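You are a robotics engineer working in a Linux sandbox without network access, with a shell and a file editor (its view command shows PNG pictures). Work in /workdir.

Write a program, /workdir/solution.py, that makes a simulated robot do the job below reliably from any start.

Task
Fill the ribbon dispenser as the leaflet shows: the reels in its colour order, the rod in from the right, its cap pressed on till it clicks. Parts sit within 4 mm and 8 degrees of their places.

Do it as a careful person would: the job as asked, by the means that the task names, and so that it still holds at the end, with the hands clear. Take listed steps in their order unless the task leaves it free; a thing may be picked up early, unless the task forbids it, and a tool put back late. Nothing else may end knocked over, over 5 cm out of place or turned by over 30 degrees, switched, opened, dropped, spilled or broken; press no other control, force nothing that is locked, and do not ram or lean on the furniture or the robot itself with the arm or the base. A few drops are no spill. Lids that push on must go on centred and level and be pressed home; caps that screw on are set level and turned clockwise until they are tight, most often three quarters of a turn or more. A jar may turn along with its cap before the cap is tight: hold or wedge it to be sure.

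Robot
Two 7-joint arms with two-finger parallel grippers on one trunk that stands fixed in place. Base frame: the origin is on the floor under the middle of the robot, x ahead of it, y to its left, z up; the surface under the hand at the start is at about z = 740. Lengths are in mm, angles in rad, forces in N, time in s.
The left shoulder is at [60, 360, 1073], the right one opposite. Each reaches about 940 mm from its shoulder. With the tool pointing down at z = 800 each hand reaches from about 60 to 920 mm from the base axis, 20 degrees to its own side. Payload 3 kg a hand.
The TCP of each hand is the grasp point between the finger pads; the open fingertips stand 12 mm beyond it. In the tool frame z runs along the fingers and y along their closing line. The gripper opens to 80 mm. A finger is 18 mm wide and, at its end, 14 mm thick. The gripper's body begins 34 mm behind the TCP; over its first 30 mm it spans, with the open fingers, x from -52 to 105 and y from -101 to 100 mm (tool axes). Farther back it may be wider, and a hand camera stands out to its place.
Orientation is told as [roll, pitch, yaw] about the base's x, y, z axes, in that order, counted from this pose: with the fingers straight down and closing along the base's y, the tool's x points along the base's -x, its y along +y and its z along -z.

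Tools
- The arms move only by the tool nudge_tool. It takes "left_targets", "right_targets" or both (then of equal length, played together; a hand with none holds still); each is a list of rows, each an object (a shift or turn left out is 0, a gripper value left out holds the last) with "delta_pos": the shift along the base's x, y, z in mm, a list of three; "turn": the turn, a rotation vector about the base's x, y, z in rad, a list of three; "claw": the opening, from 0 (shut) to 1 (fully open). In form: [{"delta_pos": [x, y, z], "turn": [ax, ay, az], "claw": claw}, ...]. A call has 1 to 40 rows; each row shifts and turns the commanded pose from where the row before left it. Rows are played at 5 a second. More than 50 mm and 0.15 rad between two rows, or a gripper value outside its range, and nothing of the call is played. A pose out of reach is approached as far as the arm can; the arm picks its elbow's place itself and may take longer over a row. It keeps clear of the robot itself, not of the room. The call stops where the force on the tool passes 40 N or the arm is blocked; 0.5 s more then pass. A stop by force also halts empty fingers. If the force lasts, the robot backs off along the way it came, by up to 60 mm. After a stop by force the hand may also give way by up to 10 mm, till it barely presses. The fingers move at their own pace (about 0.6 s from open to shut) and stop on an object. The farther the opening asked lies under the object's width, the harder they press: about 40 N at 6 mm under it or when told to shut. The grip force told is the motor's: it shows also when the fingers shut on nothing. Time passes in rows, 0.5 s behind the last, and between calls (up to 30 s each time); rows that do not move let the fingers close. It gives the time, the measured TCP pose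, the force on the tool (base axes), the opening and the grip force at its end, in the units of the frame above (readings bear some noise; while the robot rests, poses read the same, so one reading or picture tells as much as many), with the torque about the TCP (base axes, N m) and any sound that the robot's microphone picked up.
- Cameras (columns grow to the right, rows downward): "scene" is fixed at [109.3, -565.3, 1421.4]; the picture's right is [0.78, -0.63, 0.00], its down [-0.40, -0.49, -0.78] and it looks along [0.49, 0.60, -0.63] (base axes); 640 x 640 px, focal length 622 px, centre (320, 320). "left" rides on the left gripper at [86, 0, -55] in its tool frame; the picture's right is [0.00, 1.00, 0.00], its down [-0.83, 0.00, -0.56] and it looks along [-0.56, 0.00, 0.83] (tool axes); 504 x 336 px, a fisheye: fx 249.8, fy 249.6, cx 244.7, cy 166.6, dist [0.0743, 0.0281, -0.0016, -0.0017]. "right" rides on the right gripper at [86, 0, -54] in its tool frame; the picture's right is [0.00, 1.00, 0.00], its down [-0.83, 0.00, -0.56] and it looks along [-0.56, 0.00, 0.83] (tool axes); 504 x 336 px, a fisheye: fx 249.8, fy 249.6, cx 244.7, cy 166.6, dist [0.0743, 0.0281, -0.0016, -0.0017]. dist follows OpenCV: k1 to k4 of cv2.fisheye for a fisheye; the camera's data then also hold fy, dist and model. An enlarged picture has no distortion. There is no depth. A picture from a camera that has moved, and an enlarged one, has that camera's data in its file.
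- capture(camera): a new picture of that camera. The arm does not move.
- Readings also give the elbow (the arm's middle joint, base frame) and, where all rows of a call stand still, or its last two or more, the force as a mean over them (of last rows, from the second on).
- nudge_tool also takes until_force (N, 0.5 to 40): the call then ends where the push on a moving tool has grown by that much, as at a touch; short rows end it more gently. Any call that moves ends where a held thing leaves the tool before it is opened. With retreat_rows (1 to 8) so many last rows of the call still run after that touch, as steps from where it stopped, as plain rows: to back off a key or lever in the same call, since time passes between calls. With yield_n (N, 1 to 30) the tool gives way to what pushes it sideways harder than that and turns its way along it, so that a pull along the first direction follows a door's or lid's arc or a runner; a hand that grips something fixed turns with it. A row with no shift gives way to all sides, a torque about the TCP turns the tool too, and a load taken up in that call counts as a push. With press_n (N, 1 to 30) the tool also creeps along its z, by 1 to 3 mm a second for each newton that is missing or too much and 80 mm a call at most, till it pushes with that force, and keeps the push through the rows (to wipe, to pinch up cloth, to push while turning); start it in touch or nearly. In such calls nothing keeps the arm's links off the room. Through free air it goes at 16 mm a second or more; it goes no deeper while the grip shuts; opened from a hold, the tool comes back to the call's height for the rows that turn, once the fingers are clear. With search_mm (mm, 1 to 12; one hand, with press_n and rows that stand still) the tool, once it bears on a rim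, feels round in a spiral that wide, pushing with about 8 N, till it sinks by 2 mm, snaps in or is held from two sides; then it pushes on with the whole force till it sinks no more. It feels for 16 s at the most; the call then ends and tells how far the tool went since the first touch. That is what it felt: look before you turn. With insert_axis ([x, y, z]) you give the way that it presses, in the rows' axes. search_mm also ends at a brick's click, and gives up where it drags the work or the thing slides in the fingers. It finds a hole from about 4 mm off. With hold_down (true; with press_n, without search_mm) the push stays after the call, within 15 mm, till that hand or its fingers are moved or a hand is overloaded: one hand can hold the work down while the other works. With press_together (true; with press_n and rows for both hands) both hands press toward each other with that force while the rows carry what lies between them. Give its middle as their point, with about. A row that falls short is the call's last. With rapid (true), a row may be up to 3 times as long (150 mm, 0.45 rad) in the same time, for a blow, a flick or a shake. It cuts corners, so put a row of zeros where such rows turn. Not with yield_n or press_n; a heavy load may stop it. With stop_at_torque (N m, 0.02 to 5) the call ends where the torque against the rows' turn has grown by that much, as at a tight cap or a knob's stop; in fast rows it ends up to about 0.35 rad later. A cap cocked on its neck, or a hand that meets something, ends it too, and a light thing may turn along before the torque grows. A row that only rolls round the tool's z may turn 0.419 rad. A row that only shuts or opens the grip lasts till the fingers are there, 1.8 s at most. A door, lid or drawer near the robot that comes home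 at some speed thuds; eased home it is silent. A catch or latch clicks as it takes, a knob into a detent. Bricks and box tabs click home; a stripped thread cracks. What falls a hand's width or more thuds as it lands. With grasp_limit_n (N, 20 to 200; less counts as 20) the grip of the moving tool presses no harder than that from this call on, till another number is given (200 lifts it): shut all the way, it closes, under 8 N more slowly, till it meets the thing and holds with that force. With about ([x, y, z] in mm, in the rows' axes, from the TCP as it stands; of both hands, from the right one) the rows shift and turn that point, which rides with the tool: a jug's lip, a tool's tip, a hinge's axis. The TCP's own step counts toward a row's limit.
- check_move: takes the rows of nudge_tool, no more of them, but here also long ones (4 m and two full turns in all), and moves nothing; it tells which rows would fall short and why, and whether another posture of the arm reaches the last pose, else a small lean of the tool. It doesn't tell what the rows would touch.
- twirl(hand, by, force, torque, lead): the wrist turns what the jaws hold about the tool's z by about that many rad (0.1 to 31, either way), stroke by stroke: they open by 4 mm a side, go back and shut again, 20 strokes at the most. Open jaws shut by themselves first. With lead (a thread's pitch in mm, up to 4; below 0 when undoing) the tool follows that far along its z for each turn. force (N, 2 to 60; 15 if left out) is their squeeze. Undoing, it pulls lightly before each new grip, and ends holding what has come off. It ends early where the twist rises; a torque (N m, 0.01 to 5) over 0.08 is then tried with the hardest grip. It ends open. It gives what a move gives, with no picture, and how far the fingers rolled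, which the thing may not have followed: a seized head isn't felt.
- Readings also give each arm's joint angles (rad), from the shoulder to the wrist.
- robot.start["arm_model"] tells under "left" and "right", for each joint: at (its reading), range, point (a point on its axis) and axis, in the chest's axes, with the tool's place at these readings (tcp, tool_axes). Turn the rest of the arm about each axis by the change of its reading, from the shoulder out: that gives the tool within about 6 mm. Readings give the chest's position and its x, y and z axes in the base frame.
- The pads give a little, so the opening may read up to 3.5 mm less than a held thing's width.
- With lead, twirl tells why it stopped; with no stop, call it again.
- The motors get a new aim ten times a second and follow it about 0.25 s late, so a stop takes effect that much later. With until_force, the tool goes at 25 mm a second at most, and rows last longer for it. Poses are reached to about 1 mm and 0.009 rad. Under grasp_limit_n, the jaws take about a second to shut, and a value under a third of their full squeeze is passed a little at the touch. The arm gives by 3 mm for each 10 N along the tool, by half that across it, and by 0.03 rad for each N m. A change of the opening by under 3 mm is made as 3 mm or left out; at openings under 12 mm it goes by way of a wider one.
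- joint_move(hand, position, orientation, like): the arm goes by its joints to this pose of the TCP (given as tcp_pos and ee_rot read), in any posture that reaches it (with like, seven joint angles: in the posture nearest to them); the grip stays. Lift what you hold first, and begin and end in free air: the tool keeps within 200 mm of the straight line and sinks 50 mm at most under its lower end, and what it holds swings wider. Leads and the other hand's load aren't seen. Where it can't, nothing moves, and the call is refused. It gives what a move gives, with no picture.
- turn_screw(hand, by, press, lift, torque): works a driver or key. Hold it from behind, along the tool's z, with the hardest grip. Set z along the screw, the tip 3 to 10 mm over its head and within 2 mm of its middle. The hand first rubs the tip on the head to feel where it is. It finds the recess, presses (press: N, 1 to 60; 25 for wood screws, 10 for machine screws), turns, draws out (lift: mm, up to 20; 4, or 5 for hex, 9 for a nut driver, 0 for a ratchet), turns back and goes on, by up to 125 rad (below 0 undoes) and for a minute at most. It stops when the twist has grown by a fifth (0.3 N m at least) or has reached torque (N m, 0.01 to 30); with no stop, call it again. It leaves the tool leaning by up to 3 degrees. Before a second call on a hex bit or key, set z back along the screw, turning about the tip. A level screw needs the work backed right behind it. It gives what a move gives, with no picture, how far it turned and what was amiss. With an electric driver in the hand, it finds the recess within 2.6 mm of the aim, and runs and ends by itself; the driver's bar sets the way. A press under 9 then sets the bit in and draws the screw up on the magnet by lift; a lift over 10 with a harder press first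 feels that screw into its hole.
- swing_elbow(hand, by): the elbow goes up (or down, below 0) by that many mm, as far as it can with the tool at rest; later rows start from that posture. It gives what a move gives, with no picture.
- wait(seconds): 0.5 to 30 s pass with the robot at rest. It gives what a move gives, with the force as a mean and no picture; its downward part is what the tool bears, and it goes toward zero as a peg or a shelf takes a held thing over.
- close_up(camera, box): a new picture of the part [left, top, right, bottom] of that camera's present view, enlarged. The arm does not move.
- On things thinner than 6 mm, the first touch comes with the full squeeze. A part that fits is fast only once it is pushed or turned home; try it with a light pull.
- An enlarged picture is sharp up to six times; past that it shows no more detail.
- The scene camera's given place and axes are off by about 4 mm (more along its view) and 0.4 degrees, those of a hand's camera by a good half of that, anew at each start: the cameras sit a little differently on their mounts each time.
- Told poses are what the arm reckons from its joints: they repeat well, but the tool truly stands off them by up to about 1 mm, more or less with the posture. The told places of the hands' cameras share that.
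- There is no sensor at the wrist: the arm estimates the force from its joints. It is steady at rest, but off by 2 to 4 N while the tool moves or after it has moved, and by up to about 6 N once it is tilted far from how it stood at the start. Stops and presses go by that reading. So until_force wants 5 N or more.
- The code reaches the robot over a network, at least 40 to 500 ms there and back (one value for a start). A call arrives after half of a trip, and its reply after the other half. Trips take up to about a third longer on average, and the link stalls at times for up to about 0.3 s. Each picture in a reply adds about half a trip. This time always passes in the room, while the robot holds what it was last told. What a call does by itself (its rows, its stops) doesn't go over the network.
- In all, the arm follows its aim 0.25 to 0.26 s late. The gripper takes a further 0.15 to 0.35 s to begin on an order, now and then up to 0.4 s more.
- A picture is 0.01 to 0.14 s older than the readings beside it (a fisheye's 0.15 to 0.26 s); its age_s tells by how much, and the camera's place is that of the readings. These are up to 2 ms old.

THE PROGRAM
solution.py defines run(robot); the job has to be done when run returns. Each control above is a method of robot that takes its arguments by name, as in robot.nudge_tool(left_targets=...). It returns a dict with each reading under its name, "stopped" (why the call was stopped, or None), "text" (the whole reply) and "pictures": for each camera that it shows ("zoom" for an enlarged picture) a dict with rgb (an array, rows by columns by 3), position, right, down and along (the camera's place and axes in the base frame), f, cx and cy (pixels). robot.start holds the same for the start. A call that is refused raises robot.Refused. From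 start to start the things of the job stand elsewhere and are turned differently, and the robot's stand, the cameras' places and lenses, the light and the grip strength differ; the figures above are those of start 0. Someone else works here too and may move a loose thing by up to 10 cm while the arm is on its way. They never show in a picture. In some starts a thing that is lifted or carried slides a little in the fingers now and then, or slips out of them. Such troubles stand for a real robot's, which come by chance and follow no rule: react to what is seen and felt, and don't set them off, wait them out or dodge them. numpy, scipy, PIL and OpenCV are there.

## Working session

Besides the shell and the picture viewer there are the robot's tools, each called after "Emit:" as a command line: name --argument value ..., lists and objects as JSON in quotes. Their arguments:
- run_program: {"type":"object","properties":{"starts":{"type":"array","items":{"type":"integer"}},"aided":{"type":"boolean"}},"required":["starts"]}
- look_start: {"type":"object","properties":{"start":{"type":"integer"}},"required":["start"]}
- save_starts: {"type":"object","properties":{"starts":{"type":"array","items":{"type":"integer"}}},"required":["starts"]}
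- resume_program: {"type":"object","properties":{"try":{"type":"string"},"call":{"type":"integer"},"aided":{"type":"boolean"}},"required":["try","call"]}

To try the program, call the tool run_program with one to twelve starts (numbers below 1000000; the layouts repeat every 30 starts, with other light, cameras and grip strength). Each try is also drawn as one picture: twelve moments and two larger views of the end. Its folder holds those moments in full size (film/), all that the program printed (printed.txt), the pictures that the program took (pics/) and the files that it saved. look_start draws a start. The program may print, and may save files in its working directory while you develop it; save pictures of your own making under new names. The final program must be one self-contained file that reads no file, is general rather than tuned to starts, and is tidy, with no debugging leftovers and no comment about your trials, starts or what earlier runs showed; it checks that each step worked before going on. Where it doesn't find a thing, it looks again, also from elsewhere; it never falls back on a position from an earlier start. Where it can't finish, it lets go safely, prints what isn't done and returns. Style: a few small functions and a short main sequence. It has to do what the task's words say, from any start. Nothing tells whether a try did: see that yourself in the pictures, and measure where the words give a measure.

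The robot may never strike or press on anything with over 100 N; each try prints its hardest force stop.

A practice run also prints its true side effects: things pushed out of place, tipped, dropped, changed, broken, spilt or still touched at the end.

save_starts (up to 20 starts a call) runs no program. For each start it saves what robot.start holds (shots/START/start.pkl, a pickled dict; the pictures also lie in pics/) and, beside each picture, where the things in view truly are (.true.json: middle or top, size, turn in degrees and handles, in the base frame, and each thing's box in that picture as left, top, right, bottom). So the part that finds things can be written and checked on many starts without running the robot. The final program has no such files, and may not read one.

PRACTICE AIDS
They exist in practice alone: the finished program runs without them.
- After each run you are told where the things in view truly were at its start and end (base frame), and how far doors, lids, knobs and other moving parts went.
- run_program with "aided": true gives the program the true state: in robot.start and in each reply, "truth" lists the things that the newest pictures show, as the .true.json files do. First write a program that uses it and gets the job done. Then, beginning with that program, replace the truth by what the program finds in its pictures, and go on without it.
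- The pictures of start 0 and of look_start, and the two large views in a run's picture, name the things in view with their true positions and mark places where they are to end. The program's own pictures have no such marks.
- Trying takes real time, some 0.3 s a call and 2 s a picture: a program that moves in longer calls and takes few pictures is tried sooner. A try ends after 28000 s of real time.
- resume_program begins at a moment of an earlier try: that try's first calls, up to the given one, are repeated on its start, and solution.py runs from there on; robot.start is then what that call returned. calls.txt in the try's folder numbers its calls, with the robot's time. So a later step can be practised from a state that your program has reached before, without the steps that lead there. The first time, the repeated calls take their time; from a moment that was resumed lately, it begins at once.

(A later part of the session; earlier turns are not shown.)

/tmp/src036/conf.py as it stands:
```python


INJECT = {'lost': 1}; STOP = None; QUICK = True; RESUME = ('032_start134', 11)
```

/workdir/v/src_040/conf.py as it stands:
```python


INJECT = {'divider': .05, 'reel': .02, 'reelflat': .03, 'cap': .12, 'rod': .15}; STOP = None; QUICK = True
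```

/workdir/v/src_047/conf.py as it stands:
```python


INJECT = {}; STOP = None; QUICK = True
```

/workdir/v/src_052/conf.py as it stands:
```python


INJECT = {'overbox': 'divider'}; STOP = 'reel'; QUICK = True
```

```bash
cd /workdir && ls && cat build.sh && cat src/conf.py && wc -l src/*.py && ls runs | tail -20
```

```text
build.sh
c1.py
d1.py
dev.py
e1.py
e2.py
e3.py
e4.py
e48.py
e49.py
e50.py
e51.py
e52.py
e53.py
ed.py
endv.py
endv2.py
final.py
g1.py
g2.py
g3.py
lay.py
lay2.py
lib0.py
mats.pkl
mont.py
mounts.pkl
ov.py
p18.py
p498.py
p498b.py
pics
r1.py
r2.py
roll.py
runs
shots
slip.py
solution.py
src
start0
t1.py
t10.py
t11.py
t12.py
t13.py
t14.py
t15.py
t16.py
t17.py
t18.py
t19.py
t2.py
t20.py
t21.py
t22.py
t23.py
t24.py
t25.py
t26.py
t27.py
t28.py
t29.py
t3.py
t30.py
t30b.py
t31.py
t32.py
t33.py
t34.py
t35.py
t36.py
t4.py
t5.py
t6.py
t7.py
t8.py
t9.py
tail.py
v
vt.py
w1.py
w2.py
x1.npy
x2.py
#!/bin/bash
cd /workdir
cat src/p1.py src/p2.py src/p3.py src/p4.py src/p5.py > final.py
if [ "$1" = final ]; then cp final.py solution.py; else cat final.py src/conf.py src/shim.py > solution.py; fi
python -c "import ast;ast.parse(open('solution.py').read())"; wc -l final.py


INJECT = {'overbox': 'reel'}; STOP = 'rod'; QUICK = True
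    3 src/conf.py
  197 src/p1.py
  291 src/p2.py
  119 src/p3.py
  306 src/p4.py
  389 src/p5.py
  143 src/shim.py
 1448 total
049_start25
049_start28
049_start4
049_start7
050_start4
051_start1
052_start11
052_start14
052_start18
052_start2
052_start23
052_start29
052_start5
052_start8
053_start1
053_start15
053_start16
053_start19
053_start24
053_start8
```

```bash
cd /workdir && cat src/p4.py
```

```text
# ---------------------------------------------------------------- the parts and their grips

class Part:
    """A thing with its believed pose, which may ride with an arm or with the box.

    rests: how it can lie, as (roll, height of its middle, range of yaw); wobble: how far it may tilt from that.
    turns: the turns that leave it looking the same.
    grips, tips: poses of the hand in its frame that can put it into the box, or tip it upright.
    """

    def __init__(self, name, shape, tint, rests, wobble=.1, turns=(), grips=(), tips=()):
        self.name, self.shape, self.tint, self.rests, self.wobble = name, shape, tint, rests, wobble
        self.turns, self.grips, self.tips, self.is_round = turns, grips, tips, len(turns) > 2
        self.handled = self.fast = self.done = False
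        self.place(MID_REACH, known=False)

    def place(self, pose, carrier=None, known=True):
        self.carrier, self.known = carrier, known
        self.local = inv(carrier.pose) @ pose if carrier else pose

    def correct(self, pose):
        """Takes over a measured pose, but for the turns that no picture shows."""
        if not self.turns:
            return self.place(frame(*figures(pose)[:4]))
        pose = min((pose @ turn for turn in self.turns), key=lambda turned: norm(turned - self.pose))
        if self.is_round:
            pose = nudged(aligned(self.pose, pose[:3, 1]), (pose - self.pose)[:3, 3])
        self.place(pose, self.carrier)

    @property
    def pose(self):
        return self.carrier.pose @ self.local if self.carrier else self.local

    @property
    def middle(self):
        return carried(self.pose, self.shape.middle)

    def pinches(self):
        """Grips along each of its axes, from all round, deep and shallow: to move it however it lies."""
        for axis, spin, flip, depth in product((frame(), frame(yaw=90), frame(roll=90)), SPINS, FLIPS, (33, 16, 8)):
            x, y, z = carried(inv(axis @ spin), self.shape.points).T
            reached = z > z.max() - depth
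            grip = axis @ spin @ frame(x[reached].mean(), 0, z.max() + 12 - depth) @ flip
            padded = reached & (abs(x - x[reached].mean()) < 8) & (z < z.max() + 18 - depth)
            if padded.any() and min(y[padded].max(), -y[padded].min()) > self.width(grip) / 2 - .5 < 36:
                yield grip

    def width(self, grip):
        return np.ptp(self.shape.corners @ grip[:3, 1])


MID_REACH = frame(600, 0, MAT_HEIGHT)  # The search for a thing that has not been seen yet spreads out from here.
FLIPS = np.eye(4), frame(yaw=180)
SPINS = [frame(tilt=spin) for spin in range(0, 360, 15)]
ROD_GRIP, FOOT_GRIP = frame(y=-8, z=2, yaw=-90, tilt=45), frame(x=20, z=-17, tilt=148)


def new_divider():
    return Part('divider', DIVIDER, 'wood', [(0, 23.5, 180), (90, 2, 360)], 2, FLIPS,
                [frame(z=19.5, tilt=tilt) for tilt in (0, -15, 15, -25)],
                [frame(y=13.5, z=3, yaw=90, tilt=62), frame(x=24, z=14, tilt=58)])


def new_reel(colour):
    return Part(colour + ' reel', REEL, colour, [(0, 28, 180), (90, 10, 0)], 6, [a @ b for a in FLIPS for b in SPINS],
                [frame(tilt=tilt) @ frame(z=28) for tilt in (0, -20, 15)], [frame(y=6.5, z=1, yaw=90, tilt=62)])


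def new_rod():
    return Part('rod', ROD, 'wood', [(0, 13, 360)], 2, SPINS, [ROD_GRIP])


def new_cap():
    return Part('cap', CAP, 'black', [(0, 11, 360), (90, 9, 0), (-90, 9, 0)], 10, SPINS,
                [frame(y=7.5, yaw=90, tilt=61), frame(y=7.5, z=3, yaw=90, tilt=45)],
                [frame(y=-10, z=6, yaw=90, tilt=-35)])


# ---------------------------------------------------------------- the bench: room to move, and finding things

HOVER = frame(z=60)
SIGHT, WIDE_SIGHT = frame(25, 0, 110), frame(-5, 0, 160)
STATIONS = [frame(x, side * y, 205) for x, y in ((-130, 130), (65, 200), (-130, 380), (65, 420)) for side in (1, -1)]
ALL_ROUND = (-75, -25), (-40, -5), (0, -25), (0, 20), (40, -5), (75, -25)
POSSIBLE, LIKELY, SURE = .33, .57, .72


def cheapest(options):
    """The (cost, ...) options of finite cost without their costs, the cheapest first."""
    return [option[1:] for option in sorted(options, key=lambda option: option[0]) if option[0] < np.inf]


class Bench:
    """What is known of the things on the table, and the means to look at them."""

    def __init__(self, robot):
        self.robot, self.arms = robot, [Arm(robot, 'left', 1), Arm(robot, 'right', -1)]
        self.box = Part('dispenser', BOX, 'white', [(0, 27, 60)])
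        self.leaflet = Part('leaflet', LEAFLET, 'white', [(0, LEAFLET.middle[2] + TABLE_HEIGHT - MAT_HEIGHT, 50)])
        self.dividers, self.rod, self.cap = [new_divider() for _ in SLOTS], new_rod(), new_cap()
        self.reels = {colour: new_reel(colour) for colour in COLOURS}
        self.parts = [self.box, self.leaflet, *self.dividers, *self.reels.values(), self.rod, self.cap]
        self.holders, self.active = [], self.arms[0]
        self.mat = Shape([block((0, 1200), (-900, 900), (0, 2000))], spacing=2000)  # Anywhere, till it is seen.

    def other(self, arm):
        return self.arms[arm is self.arms[0]]

    def bodies(self, but=None):
        """All known things as (shape, pose), but for one and what it carries."""
        return self.holders + [(part.shape, part.pose) for part in self.parts
                               if part.known and (but is None or but not in (part, part.carrier))]

    def over_box(self, points):
        return (abs(carried(inv(self.box.pose), points)[..., :2]) < (37, WALL)).all(-1)

    def sunk(self, bodies):
        """How far the bodies reach under the box's floor, the mat or the table."""
        points = np.vstack([carried(pose, shape.corners) for shape, pose in bodies])
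        ground = np.where(self.mat.distance(points) < 5, MAT_HEIGHT, TABLE_HEIGHT) + 6 * self.over_box(points)
        return (ground - points[:, 2]).max()

    def travel(self, arm, hand):
        """Goes up, over at the lowest height that is clear, and on to the pose; a load is carried low."""
        others = self.bodies(arm.held) + hand_bodies(self.other(arm).pose, self.other(arm).gap)
        for height in max(arm.pose[2, 3], 0 if arm.held else hand[2, 3]) + np.arange(0, 300, 12):
            up, over = (frame(z=height - pose[2, 3]) @ pose for pose in (arm.pose, hand))
            way = (hand_bodies(pose, arm.gap) + ([(arm.held.shape, pose @ arm.held.local)] if arm.held else [])
                   for pose in [up, *steps(up, over, 25)])
            if all(self.sunk(bodies) < -18 and clear(bodies, others, 10) for bodies in way):
                return arm.move(up, over, hand)
        raise Mishap(f'the {arm.name} hand has no free way')

    def use(self, arm):
        """Sends the other arm out of the way."""
        self.active, other = arm, self.other(arm)
        if norm(other.pose - other.home) > 20:
            other.go_home()
        if arm.twisted:
            arm.go_home()

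    def visit(self, hands):
        """Takes an arm to one after another of these poses that is free, the easiest first."""
        options = [(arm.strain(hand) + norm(arm.pose - hand) / 200 + 2 * (arm is not self.active), arm, hand)
                   for arm in self.arms for hand in hands]
        for arm, hand in cheapest(options):
            if clear(hand_bodies(hand, arm.gap), self.bodies(), 20):
                self.use(arm)
                if arm.reaches(hand):
                    self.travel(arm, hand)
                    yield arm

    def match(self, view, part, pose, width):
        spread = width, width, 3, part.wobble, part.wobble, min(10, 60 * width / part.shape.radius)
        load = [(inner.shape, pose @ inner.local) for inner in self.parts if inner.carrier is part]
        return refine(view, part.shape, part.tint, pose, spread, self.bodies(part) + load)

    def likenesses(self, view, part, margin, within=np.inf):
        """(pose, quality) of what looks like the part, up to margin off the mat and within this of its last place."""
        step = 1.4 * part.shape.grain
        spots = block(np.arange(250, 1100, step), np.arange(-650, 650, step), (MAT_HEIGHT,))
        spots = spots[(self.mat.distance(spots) < margin) & (norm((spots - part.middle)[:, :2], axis=1) < within)]
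        spots[self.mat.distance(spots) > 5, 2] = TABLE_HEIGHT
        free = view.free_of(self.bodies(part))
        fits = [self.match(view, part, pose, part.shape.grain)
                for rest in part.rests for pose in guesses(view, free, part.shape, part.tint, rest, spots)]
        fits = [fit for fit in fits if fit[1] > POSSIBLE and clear([(part.shape, fit[0])], self.bodies(part), -4)]
        return sorted(fits, key=lambda fit: -fit[1])

    def watch(self, arm, part):
        """Measures a part anew in a close-up from where the arm is; tells whether it was there."""
        view = arm.look(carried(part.pose, part.shape.corners))
        pose, quality = self.match(view, part, part.pose, 3)
        trust = part.known * (.3 if part.carrier or part is self.box else .15)
        fits = [(pose, quality + trust)]
        if not part.carrier and not (part.known and quality > SURE):
            fits += [(pose, quality + trust / 2) for pose, quality in self.likenesses(view, part, np.inf, 30)]
        pose, quality = max(fits, key=lambda fit: fit[1])
        if quality > SURE:
            part.correct(pose)
        return quality > SURE

    def inspect(self, part):
        """Looks closely for a part where it is believed to be, from up to three sides."""
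        if self.active.sees(part.middle) and self.watch(self.active, part):
            return True
        hands = [frame(*part.middle, yaw, tilt) @ SIGHT for yaw in (0, 45, -45, 90, -90) for tilt in (0, -25)]
        return any(self.watch(arm, part) for arm in islice(self.visit(hands), 3 if part.known else 2))

    def overviews(self, near):
        """Whole views from where the arm is and then from all over the table, the nearest first."""
        yield self.active.look()
        for hand in sorted(self.box.pose @ STATIONS, key=lambda pose: norm(pose[:3, 3] - near)):
            for arm in islice(self.visit([hand]), 1):
                yield arm.look()

    def find_fallen(self, part):
        """Looks from all round at the place where a part has fallen; tells whether it lies there, however turned."""
        self.inspect(self.box)
        hands = [frame(*part.middle[:2], MAT_HEIGHT + 25, *turn) @ WIDE_SIGHT for turn in ALL_ROUND]
        views = [arm.look() for hand in hands for arm in islice(self.visit([hand]), 1)]
        if not views:
            return False
        fits, bodies = [], self.bodies(part)
        seats = [self.box.pose @ seat for seat in {DIVIDER: SLOTS, REEL: BAYS}.get(part.shape, ())]
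        for pose in [part.pose, *seats, *tumbles(views, bodies, self.mat, part.shape, part.tint, part.middle)]:
            for view, width in zip(2 * views, np.geomspace(3, .5, 2 * len(views))):
                pose = refine(view, part.shape, part.tint, pose, width * np.array((1, 1, 1, 2, 2, 2)), bodies)[0]
            fits.append((pose, np.mean([Edges(view, part.shape, part.tint, pose, bodies).quality() for view in views])))
        pose, quality = max(fits, key=lambda fit: fit[1])
        if quality < .25:
            return False
        carrier = self.box if self.over_box(carried(pose, part.shape.middle)) else None
        part.place(unspun(pose) if part.is_round else pose, carrier, known=quality > .38)
        return quality > LIKELY or self.inspect(part)

    def search(self, part, views, margin):
        """Looks closely at what resembles a part in the views; tells whether it is found."""
        last = part.pose
        for view in views:
            for pose, _ in self.likenesses(view, part, margin)[:2]:
                part.place(pose, known=False)
                if self.inspect(part):
                    return True
                part.place(last, known=False)
        return False

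    def locate(self, part, views=()):
        """Confirms where a part is, or else searches for it: where it may have fallen, on the mat, on the table."""
        if part.known and self.inspect(part):
            return
        part.place(part.pose, known=False)
        if not (part.handled and self.find_fallen(part) or any(
                self.search(part, chain(views, self.overviews(part.middle)), margin)
                for margin in (-15 if part.tint in ('wood', 'white') else 150, 500))):
            raise Mishap(f'the {part.name} cannot be found')


# ---------------------------------------------------------------- getting to know the bench

def calibrate(bench, arm):
    """Learns from views of the box how the arm's camera sits and how it shows the mat's grey."""
    box, sightings = bench.box, []
    bench.use(arm)
    for yaw, tilt in (0, 0), (0, -20), (0, 20), (70, 10), (-70, 10), (-60, -15), (60, -15), (0, -35):
        hand = box.pose @ frame(z=30, yaw=yaw, tilt=tilt) @ SIGHT
        if len(sightings) < 5 and arm.strain(hand) < np.inf and arm.reaches(hand):
            bench.travel(arm, hand)
            if not sightings:
                view, mat = arm.look(), carried(box.pose, block(np.arange(-75, -45, 3), np.arange(-60, 60, 3), (0,)))
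                arm.grey = arm.grey * np.median(view.colours(view.pixels(mat)), axis=0)
            view = arm.look(carried(box.pose, BOX.corners))
            pose, quality = refine(view, BOX, 'white', box.pose, (5, 5, 5, 1, 1, 2))
            if quality > LIKELY:
                sightings.append((view, pose))
    if len(sightings) < 3:
        raise Mishap('the dispenser is not where it was seen')
    arm.mount = mount_from(sightings)
    view, pose = sightings[-1]
    box.place(frame(*(view.told @ arm.mount @ inv(view.camera) @ pose)[:2, 3], MAT_HEIGHT, figures(pose)[3]))


def read_order(bench):
    """The reels' colours from left to right, as the leaflet's view from above shows them."""
    leaflet = bench.leaflet
    for arm in bench.visit([bench.box.pose @ frame(x, y, 230, tilt=-30) for x in (-60, -120) for y in (0, -60, 60)]):
        fits = bench.likenesses(arm.look(), leaflet, 400)
        if not fits or fits[0][1] < LIKELY:
            continue
        leaflet.place(fits[0][0])
        view = arm.look(carried(leaflet.pose, np.vstack(BANDS)))
        options = []
        for shift in range(-12, 13, 2):
            colours = view.colours(view.pixels(carried(leaflet.pose @ frame(y=shift), BANDS)))
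            shares = {colour: tinted(colours, colour).mean(1) for colour in COLOURS}
            options += [(min(shares[colour][k] for k, colour in enumerate(order)), order)
                        for order in permutations(COLOURS)]
        share, order = max(options)
        if share > .5:
            return order
    raise Mishap('the leaflet cannot be read')


def survey(bench):
    """Finds every thing and gives the order of the colours."""
    for arm in sorted(bench.arms, key=lambda arm: arm.side * arm.pose[1, 3]):
        bench.travel(arm, frame(420, 200 * arm.side, 1000, tilt=-10))
        pixels = arm.look().lens['rgb'][:200].reshape(-1, 3)
        arm.grey = np.percentile(pixels[np.ptp(pixels, axis=1) < .3 * pixels.max(1)], 40, axis=0)
    views = [arm.look() for arm in bench.arms]
    bench.mat = mat_in(views)
    bench.locate(bench.box, views)
    for arm in bench.arms:
        arm.home[1, 3] = bench.box.pose[1, 3] + 400 * arm.side
    for arm in bench.active, bench.other(bench.active):
        calibrate(bench, arm)
    order = read_order(bench)
    views = [arm.look() for station in STATIONS[:4] for arm in islice(bench.visit([bench.box.pose @ station]), 1)]
    bench.mat = mat_in(views)
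    for part in bench.parts[2:]:
        bench.locate(part, views)
        if part in (*bench.dividers, bench.rod):
            bench.holders.append((STANDS if part is bench.rod else RAILS, part.pose))
    return order
```

```bash
cd /workdir && cat src/p5.py
```

```text
# ---------------------------------------------------------------- taking and putting down

def hand_for(bench, part, pose, grip):
    """The hand's pose for a grip on the part at this pose, raised if it would touch the ground, and its opening."""
    hand, gaps = levelled(pose) @ grip, np.minimum(79, part.width(grip) + np.array((16, 11, 6)))
    hand = frame(z=max(0, 1.3 + bench.sunk(hand_bodies(hand, gaps[0])))) @ hand
    return hand, next((gap for gap in gaps if clear(hand_bodies(hand, gap)[:2], bench.bodies(part), 1)), gaps[-1])


def above(hand):
    """The pose from which a hand comes down square to its closing line."""
    return nudged(hand, unit((0, 0, 1) - hand[2, 1] * hand[:3, 1]) * HOVER[2, 3])


def has_room(bench, part, pose, grip, margin):
    hand, gap = hand_for(bench, part, pose, grip)
    bodies = hand_bodies(hand, gap) + hand_bodies(hand, part.width(grip))[:2]
    return hand[2, 3] - (levelled(pose) @ grip)[2, 3] < 6.5 and clear(bodies, bench.bodies(part), margin)


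def holds(bench, part, pose, grips, margins, goal=None):
    """Each arm's six easiest and deepest (arm, turned pose, grip) that have room and that reach the goal."""
    options = cheapest((arm.strain(turned @ grip) + (0 if goal is None else arm.strain(goal @ grip))
                        + norm(grip[:3, 3]) / 10, arm, turned, grip)
                       for turned in levelled(pose) @ part.turns for arm in bench.arms for grip in grips)
    given = []
    for margin, (arm, turned, grip) in product(margins, options):
        if given.count(arm) < 6 and has_room(bench, part, turned, grip, margin):
            given.append(arm)
            yield arm, turned, grip


def free_spots(bench, arm, part, grip, pose):
    """Poses all over the mat, tilted like this one, where the arm can put the part; the near and easy first."""
    places = block(np.arange(300, 900, 20), np.arange(-500, 500, 20), (MAT_HEIGHT,))
    lie = nudged(pose, -np.r_[pose[:2, 3], carried(pose, part.shape.corners)[:, 2].min()])
    spots = [(nudged(turn, place), (yaw, *place // 60)) for yaw in range(0, 360, 30)
             for turn in [frame(yaw=yaw) @ lie] for place in places[bench.mat.distance(places) < -35]]
    spots = cheapest((arm.strain(spot @ grip) + norm((spot - part.pose)[:2, 3]) / 80, spot, cell)
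                     for spot, cell in spots)
    others, served = bench.bodies(part), set()
    for margin, (spot, cell) in product((10, 4), spots):
        if (cell not in served and bench.mat.distance(carried(spot, part.shape.corners)).max() < -15
                and clear([(part.shape, spot)], others, 2 * margin) and has_room(bench, part, spot, grip, margin)):
            served.add(cell)
            yield spot


def ways(bench, part, goal, margins):
    """Holds on a part with where they take it.

    That is the goal; else a spot where it stands upright; else one where it lies better; else any free one,
    toward the arm that can put it in.
    """
    for hold in holds(bench, part, part.pose, part.grips, margins, goal):
        yield *hold, goal
    for arm, pose, grip in holds(bench, part, part.pose, part.tips, margins):
        spots = free_spots(bench, arm, part, grip, frame())
        for spot in islice((spot for spot in spots if any(holds(bench, part, spot, part.grips, margins, goal))), 2):
            yield arm, pose, grip, spot
    if part in bench.dividers and part.pose[2, 2] < -.9:  # Upside down, it is turned onto its side first.
        for arm, pose, grip in holds(bench, part, part.pose, [FOOT_GRIP], margins):
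            for spot in islice(free_spots(bench, arm, part, grip, frame(tilt=-90)), 2):
                yield arm, pose, grip, spot
    pinches = list(holds(bench, part, part.pose, list(part.pinches()), margins))
    able = [arm for arm in bench.arms if min(arm.strain(goal @ grip) for grip in part.grips) < np.inf]
    for arm, pose, grip in pinches[::3]:
        for spot in free_spots(bench, arm, part, grip, pose):
            onward = chain(holds(bench, part, spot, part.grips, (8,), goal), holds(bench, part, spot, part.tips, (8,)))
            if any(hold[0] in able for hold in onward):
                yield arm, pose, grip, spot
                break
    for arm, pose, grip in pinches:
        spots = free_spots(bench, arm, part, grip, pose)
        for spot in islice(spots if arm in able else sorted(spots, key=lambda spot: arm.side * spot[1, 3]), 2):
            yield arm, pose, grip, spot


def plan(bench, part, goal):
    """The arm, the grip and the end of the first way that is within reach; if need be, one that grazes things."""
    for arm, pose, grip, spot in chain(ways(bench, part, goal, (8, 1.5)), ways(bench, part, goal, (0, -1.5))):
        bench.use(arm)
        hand = hand_for(bench, part, pose, grip)[0]
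        if arm.reaches(above(hand), hand, HOVER @ hand, HOVER @ spot @ grip, spot @ grip):
            part.place(pose)
            return arm, grip, spot
    if part in bench.dividers and part.carrier:
        (make_room if any(other.done for other in bench.dividers) else slide_to_middle)(bench, part)
    part.place(part.pose, known=False)
    raise Mishap(f'there is no way to take the {part.name}')


def take(bench, arm, part, grip):
    """Looks at the part once more from above it, then feels down to it and grips it."""
    planned, gap = hand_for(bench, part, part.pose, grip)
    bench.travel(arm, above(planned))
    arm.open(gap)
    there = bench.watch(arm, part)
    for tilt in -28, 28:  # From one side a glint may hide it.
        hand = planned @ frame(tilt=tilt) @ inv(planned) @ above(planned)
        if not there and arm.strain(hand) < np.inf and clear(hand_bodies(hand, gap), bench.bodies(), 10):
            arm.move(hand)
            there = bench.watch(arm, part)
    hand = hand_for(bench, part, part.pose, grip)[0]
    if not there or apart(FINGERS[0], hand, planned) > 10:
        raise Mishap(f'the {part.name} has moved')
    arm.aim(above(hand))
    if arm.feel(hand, 5) > 3:
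        raise Mishap(f'the fingers met something on the way to the {part.name}')
    arm.aim(hand)
    arm.play([{'claw': 0}] + 3 * [STILL])
    if not max(1.5, part.width(grip) - 6) < arm.gap < part.width(grip) + 1.5:
        arm.open(gap)
        raise Mishap(f'the fingers missed the {part.name}')
    part.place(levelled(part.pose), arm)
    part.local[1, 3], arm.held, arm.held_gap = 0, part, arm.gap


def check_hold(bench, arm):
    """Measures how the part sits in the fingers now."""
    part, axes, fits = arm.held, arm.pose[:3, :3], []
    view = arm.look(carried(part.pose, part.shape.corners))
    for pitch in 0, 15, -15, 30, -30:
        start = nudged(part.pose, (0, 0, 0, 0, pitch, 0), axes)
        fits.append(refine(view, part.shape, part.tint, start, (4, .7, 4, 1, 6, 1), bench.bodies(part), axes))
        if fits[-1][1] > .65:
            break
    pose, quality = max(fits, key=lambda fit: fit[1])
    if quality < .38:
        raise Mishap(f'the {part.name} does not sit in the fingers as it should')
    part.correct(pose)


def release(arm, pose, carrier=None):
    """Opens the fingers, leaving the part at this pose, and lifts them clear."""
    part, arm.held = arm.held, None
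    part.place(pose, carrier)
    arm.open(arm.gap + 11)
    arm.move(HOVER @ arm.pose)


def put_down(bench, arm, spot):
    """Sets the held part on a spot, making up for a turn in the fingers where the hand can."""
    part, raised, planned = arm.held, frame(z=20), spot @ inv(arm.held.local)
    bench.travel(arm, raised @ planned)
    check_hold(bench, arm)
    hand = spot @ inv(part.local)
    if bench.sunk(hand_bodies(hand, arm.gap)) > 5 or arm.strain(hand) == np.inf:
        hand = planned
    arm.move(raised @ hand)
    arm.feel(frame(z=-5) @ hand, 1.5, 6)
    release(arm, spot)


def make_room(bench, fallen):
    """Takes the seated divider that is nearest to a fallen one out of the box again."""
    for part, in cheapest((norm(part.middle - fallen.middle), part) for part in bench.dividers if part.done):
        for arm, pose, grip in holds(bench, part, part.pose, part.grips, (1.5, -1.5)):
            for spot in free_spots(bench, arm, part, grip, pose):
                bench.use(arm)
                part.done = False
                part.place(pose, bench.box)
                take(bench, arm, part, grip)
                return put_down(bench, arm, spot)


def slide_to_middle(bench, fallen):
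    """Draws a divider that lies in the empty box away from the end walls, under the shut fingertips."""
    x, y, z = fallen.local[:3, 3]
    for arm in islice(bench.visit([bench.box.pose @ HOVER @ frame(x, y, z + 14, yaw) for yaw in (90, -90)]), 1):
        arm.open(0)
        arm.feel(frame(z=-5) @ inv(HOVER) @ arm.pose, 2, 6)
        arm.play(arm.rows([nudged(arm.pose, -y * bench.box.pose[:3, 1])], 2), press_n=8)
        arm.move(HOVER @ arm.pose)


# ---------------------------------------------------------------- putting in

def follow_box(bench, arm):
    """Measures the box with this arm's camera; tells how far it has moved since it was last seen."""
    box, last = bench.box, bench.box.pose
    if not bench.watch(arm, box):
        fits = bench.likenesses(arm.look(), box, 50, 150)
        if not fits:
            raise Mishap('the dispenser is not where it was seen')
        box.place(fits[0][0])
    return apart(BOX, box.pose, last)


def hold_at(bench, arm, place):
    """Carries the part to a place in the box's frame, and measures the box and the part there."""
    for _ in range(3):
        bench.travel(arm, bench.box.pose @ place @ inv(arm.held.local))
        if follow_box(bench, arm) < 8:
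            return check_hold(bench, arm)
    raise Mishap('the dispenser does not stay in its place')


def lower_in(bench, arm, seat):
    """Lowers a divider or a reel as far as the fingers have room, and lets go."""
    part = arm.held
    bench.travel(arm, bench.box.pose @ frame(x=-85) @ HOVER @ seat @ inv(part.local))  # Not over the other parts.
    for _ in range(3):
        hold_at(bench, arm, HOVER @ seat)
        hand = bench.box.pose @ seat @ inv(part.local)
        arm.aim(HOVER @ hand, part.local[:3, 3])
        for _ in range(30):
            if not clear(hand_bodies(hand, arm.gap + 11), bench.bodies(part), 1.5):
                hand = frame(z=1) @ hand
        if arm.feel(hand, 2.5) < 3:
            release(arm, bench.box.pose @ seat, bench.box)
            return arm.move(frame(y=-35) @ arm.pose)  # Seen edge-on, its depth would hardly show.
    raise Mishap(f'the {part.name} does not go in')


def back_out(bench, arm):
    """Draws a held rod or cap outward till it is off the axle."""
    for _ in range(10 * (arm.held in (bench.rod, bench.cap))):
        local = inv(bench.box.pose) @ arm.held.pose
        x, y, z = carried(local, arm.held.shape.points).T
        if ((np.hypot(x, z - AXLE) < 8) & (abs(y) < WALL + 20)).any():
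            arm.feel(nudged(arm.pose, 20 * np.sign(local[1, 3]) * bench.box.pose[:3, 1]), 4, 20)


def watch_rod(bench, watcher, offset):
    """Measures the held rod's slope from the side; offset is what the two arms' frames differ by."""
    rod, pose = bench.rod, inv(offset) @ bench.rod.pose
    view = watcher.look(carried(pose, ROD.corners))
    pose, quality = refine(view, ROD, 'wood', pose, (.2, .5, .7, 2, .1, .1), bench.bodies(rod), bench.box.pose[:3, :3])
    if quality > LIKELY:
        rod.correct(offset @ pose)


def thread_in(bench, arm, seat):
    """Pushes the rod in bit by bit while the other hand's camera watches it and the box, which a jam would shift."""
    rod, box, watcher = arm.held, bench.box, bench.other(arm)
    seen, short, jams = box.pose, 185, 0
    bench.travel(arm, seen @ seat @ frame(y=-short) @ inv(rod.local))
    bench.travel(watcher, seen @ frame(-140, -30, 125, tilt=-30))
    check_hold(bench, arm)
    if follow_box(bench, watcher) > 8:
        raise Mishap('the dispenser has moved')
    offset = seen @ inv(box.pose)
    while short > -1:
        if short > 60:
            watch_rod(bench, watcher, offset)
        goal = offset @ box.pose @ seat
        arm.aim(goal @ frame(y=-short) @ inv(rod.local), carried(rod.local, (0, min(171, short), 0)))
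        short = max(-1, short - 14.5)
        stuck = arm.feel(goal @ frame(y=-short) @ inv(rod.local), 3, 10) > 3
        if follow_box(bench, watcher) > 4 or stuck:
            short, jams = 8 - (inv(offset @ box.pose @ seat) @ rod.pose)[1, 3], jams + 1
        else:  # If the rod has edged the hole aside, following the hole would drag the box on and on.
            offset = nudged(offset, goal[:3, 0] * (inv(offset @ box.pose @ seat) @ goal)[0, 3])
        if jams > 3:
            raise Mishap('the rod does not go in')
    release(arm, box.pose @ seat, box)


def squeeze(bench, step):
    """Moves both hands along the rod toward each other."""
    shift = step / 3 * bench.box.pose[:3, 1]
    reply = bench.robot.nudge_tool(**{arm.name + '_targets': 3 * [{'delta_pos': (-arm.side * shift).tolist()}] + [STILL]
                                      for arm in bench.arms})
    for arm in bench.arms:
        arm.read(reply)


def press_on(bench, arm, seat):
    """Presses the cap onto the rod's tip till it clicks, while the other hand holds the rod's head."""
    cap, box, backer, before = arm.held, bench.box, bench.other(arm), seat @ frame(y=20)
    hold_at(bench, arm, frame(-80, 20, 15) @ before)  # Round the box, not over it.
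    bench.travel(arm, box.pose @ before @ inv(cap.local))
    take(bench, backer, bench.rod, ROD_GRIP)
    try:
        for _ in range(3):
            follow_box(bench, arm)
            check_hold(bench, arm)
            arm.aim(box.pose @ before @ inv(cap.local), cap.local[:3, 3])
            idle, arm.clicked = arm.force, False
            arm.feel(box.pose @ seat @ frame(y=-8) @ inv(cap.local), 1.2)
            for _ in range(20):
                if not arm.clicked and (arm.force - idle) @ box.pose[:3, 1] < 28:
                    squeeze(bench, 1.5)
            for _ in range(20):
                if (arm.force - idle) @ box.pose[:3, 1] > 4:
                    squeeze(bench, -1.5)
            ready = box.pose @ before @ inv(cap.local)
            if arm.clicked or arm.feel(ready, 1, 12) > 13:  # If no click is heard, a light pull tells.
                cap.fast = True
                return release(arm, box.pose @ seat, box)
            arm.feel(ready, 3, 15)
    finally:
        if backer.held:
            release(backer, bench.rod.pose, box)
    raise Mishap('the cap does not click')


# ---------------------------------------------------------------- the job

def let_go(bench, arm):
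    """Puts a held part down on a free spot of the mat, or failing that right under the hand."""
    part = arm.held
    try:
        back_out(bench, arm)
        for spot in islice(free_spots(bench, arm, part, inv(part.local), part.pose), 1):
            put_down(bench, arm, spot)
    except Mishap as mishap:
        print('While putting down:', mishap)
    if arm.held:
        arm.feel(frame(z=TABLE_HEIGHT - arm.pose[2, 3]) @ arm.pose, 3, 6)
        release(arm, part.pose)


def withdraw(bench):
    for arm in bench.arms:
        with suppress(Mishap, bench.robot.Refused):
            arm.go_home()


def persist(bench, tries, step):
    """Repeats a step, from home and with emptied hands, till it goes through without a mishap."""
    for left in reversed(range(tries)):
        try:
            return step()
        except (Mishap, bench.robot.Refused) as mishap:
            print('Mishap:', mishap)
            for arm in bench.arms:
                with suppress(Mishap, bench.robot.Refused):
                    if arm.held:
                        let_go(bench, arm)
            withdraw(bench)
            if not left:
                raise Mishap(mishap)


def seated(bench, part, seat):
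    """Looks for a part that has been handled, in doubt from all round; tells whether it is in its seat."""
    def misfit():
        error = inv(bench.box.pose @ seat) @ part.pose
        return abs(np.r_[error[:3, 3] / (7, 5, 5), error[(0, 2), 1] / .2]).max()

    if part.carrier:
        bench.locate(bench.box)
    bench.locate(part)
    if part.fast:  # A cap that has clicked is either on the rod or has fallen well away from it.
        return norm((bench.box.pose @ seat - part.pose)[:3, 3]) < 12
    if 1 < misfit() < 2.5:
        bench.find_fallen(part)
    return misfit() < 1


def fit(bench, part, seat, put_in):
    """Brings a part to its seat in the box, first tipping it over or shifting it if it lies badly for that."""
    for _ in range(5):
        if part.handled and seated(bench, part, seat) and (part.fast or part is not bench.cap):
            part.done = True
            return part.place(bench.box.pose @ seat, bench.box)
        part.handled, part.fast = True, False
        goal = bench.box.pose @ seat
        arm, grip, spot = plan(bench, part, goal)
        if spot is goal and part is bench.rod:  # With the rod before its hole, this hand will not see the box.
            bench.travel(arm, HOVER @ goal @ grip)
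            follow_box(bench, arm)
        take(bench, arm, part, grip)
        back_out(bench, arm)
        if spot is goal:
            put_in(bench, arm, seat)
        else:
            put_down(bench, arm, spot)
    raise Mishap(f'the {part.name} does not come to its place')


def run(robot):
    bench = Bench(robot)
    try:
        order = persist(bench, 3, lambda: survey(bench))
        dividers = sorted(bench.dividers, key=lambda divider: norm(divider.middle - bench.box.middle))
        jobs = [(divider, slot, lower_in) for divider, slot in zip(dividers, SLOTS)]
        jobs += [(bench.reels[colour], bay, lower_in) for colour, bay in zip(order, BAYS)]
        jobs += [(bench.rod, frame(y=-WALL - 9, z=AXLE), thread_in), (bench.cap, frame(y=WALL + 9, z=AXLE), press_on)]
        while left := [job for job in jobs if not job[0].done]:
            persist(bench, 10, lambda: fit(bench, *left[0]))
        print('The dispenser is filled:', ', '.join(order))
    except Mishap:
        print('Not put in:', ', '.join(part.name for part in bench.parts[2:] if not part.done))
    withdraw(bench)
```

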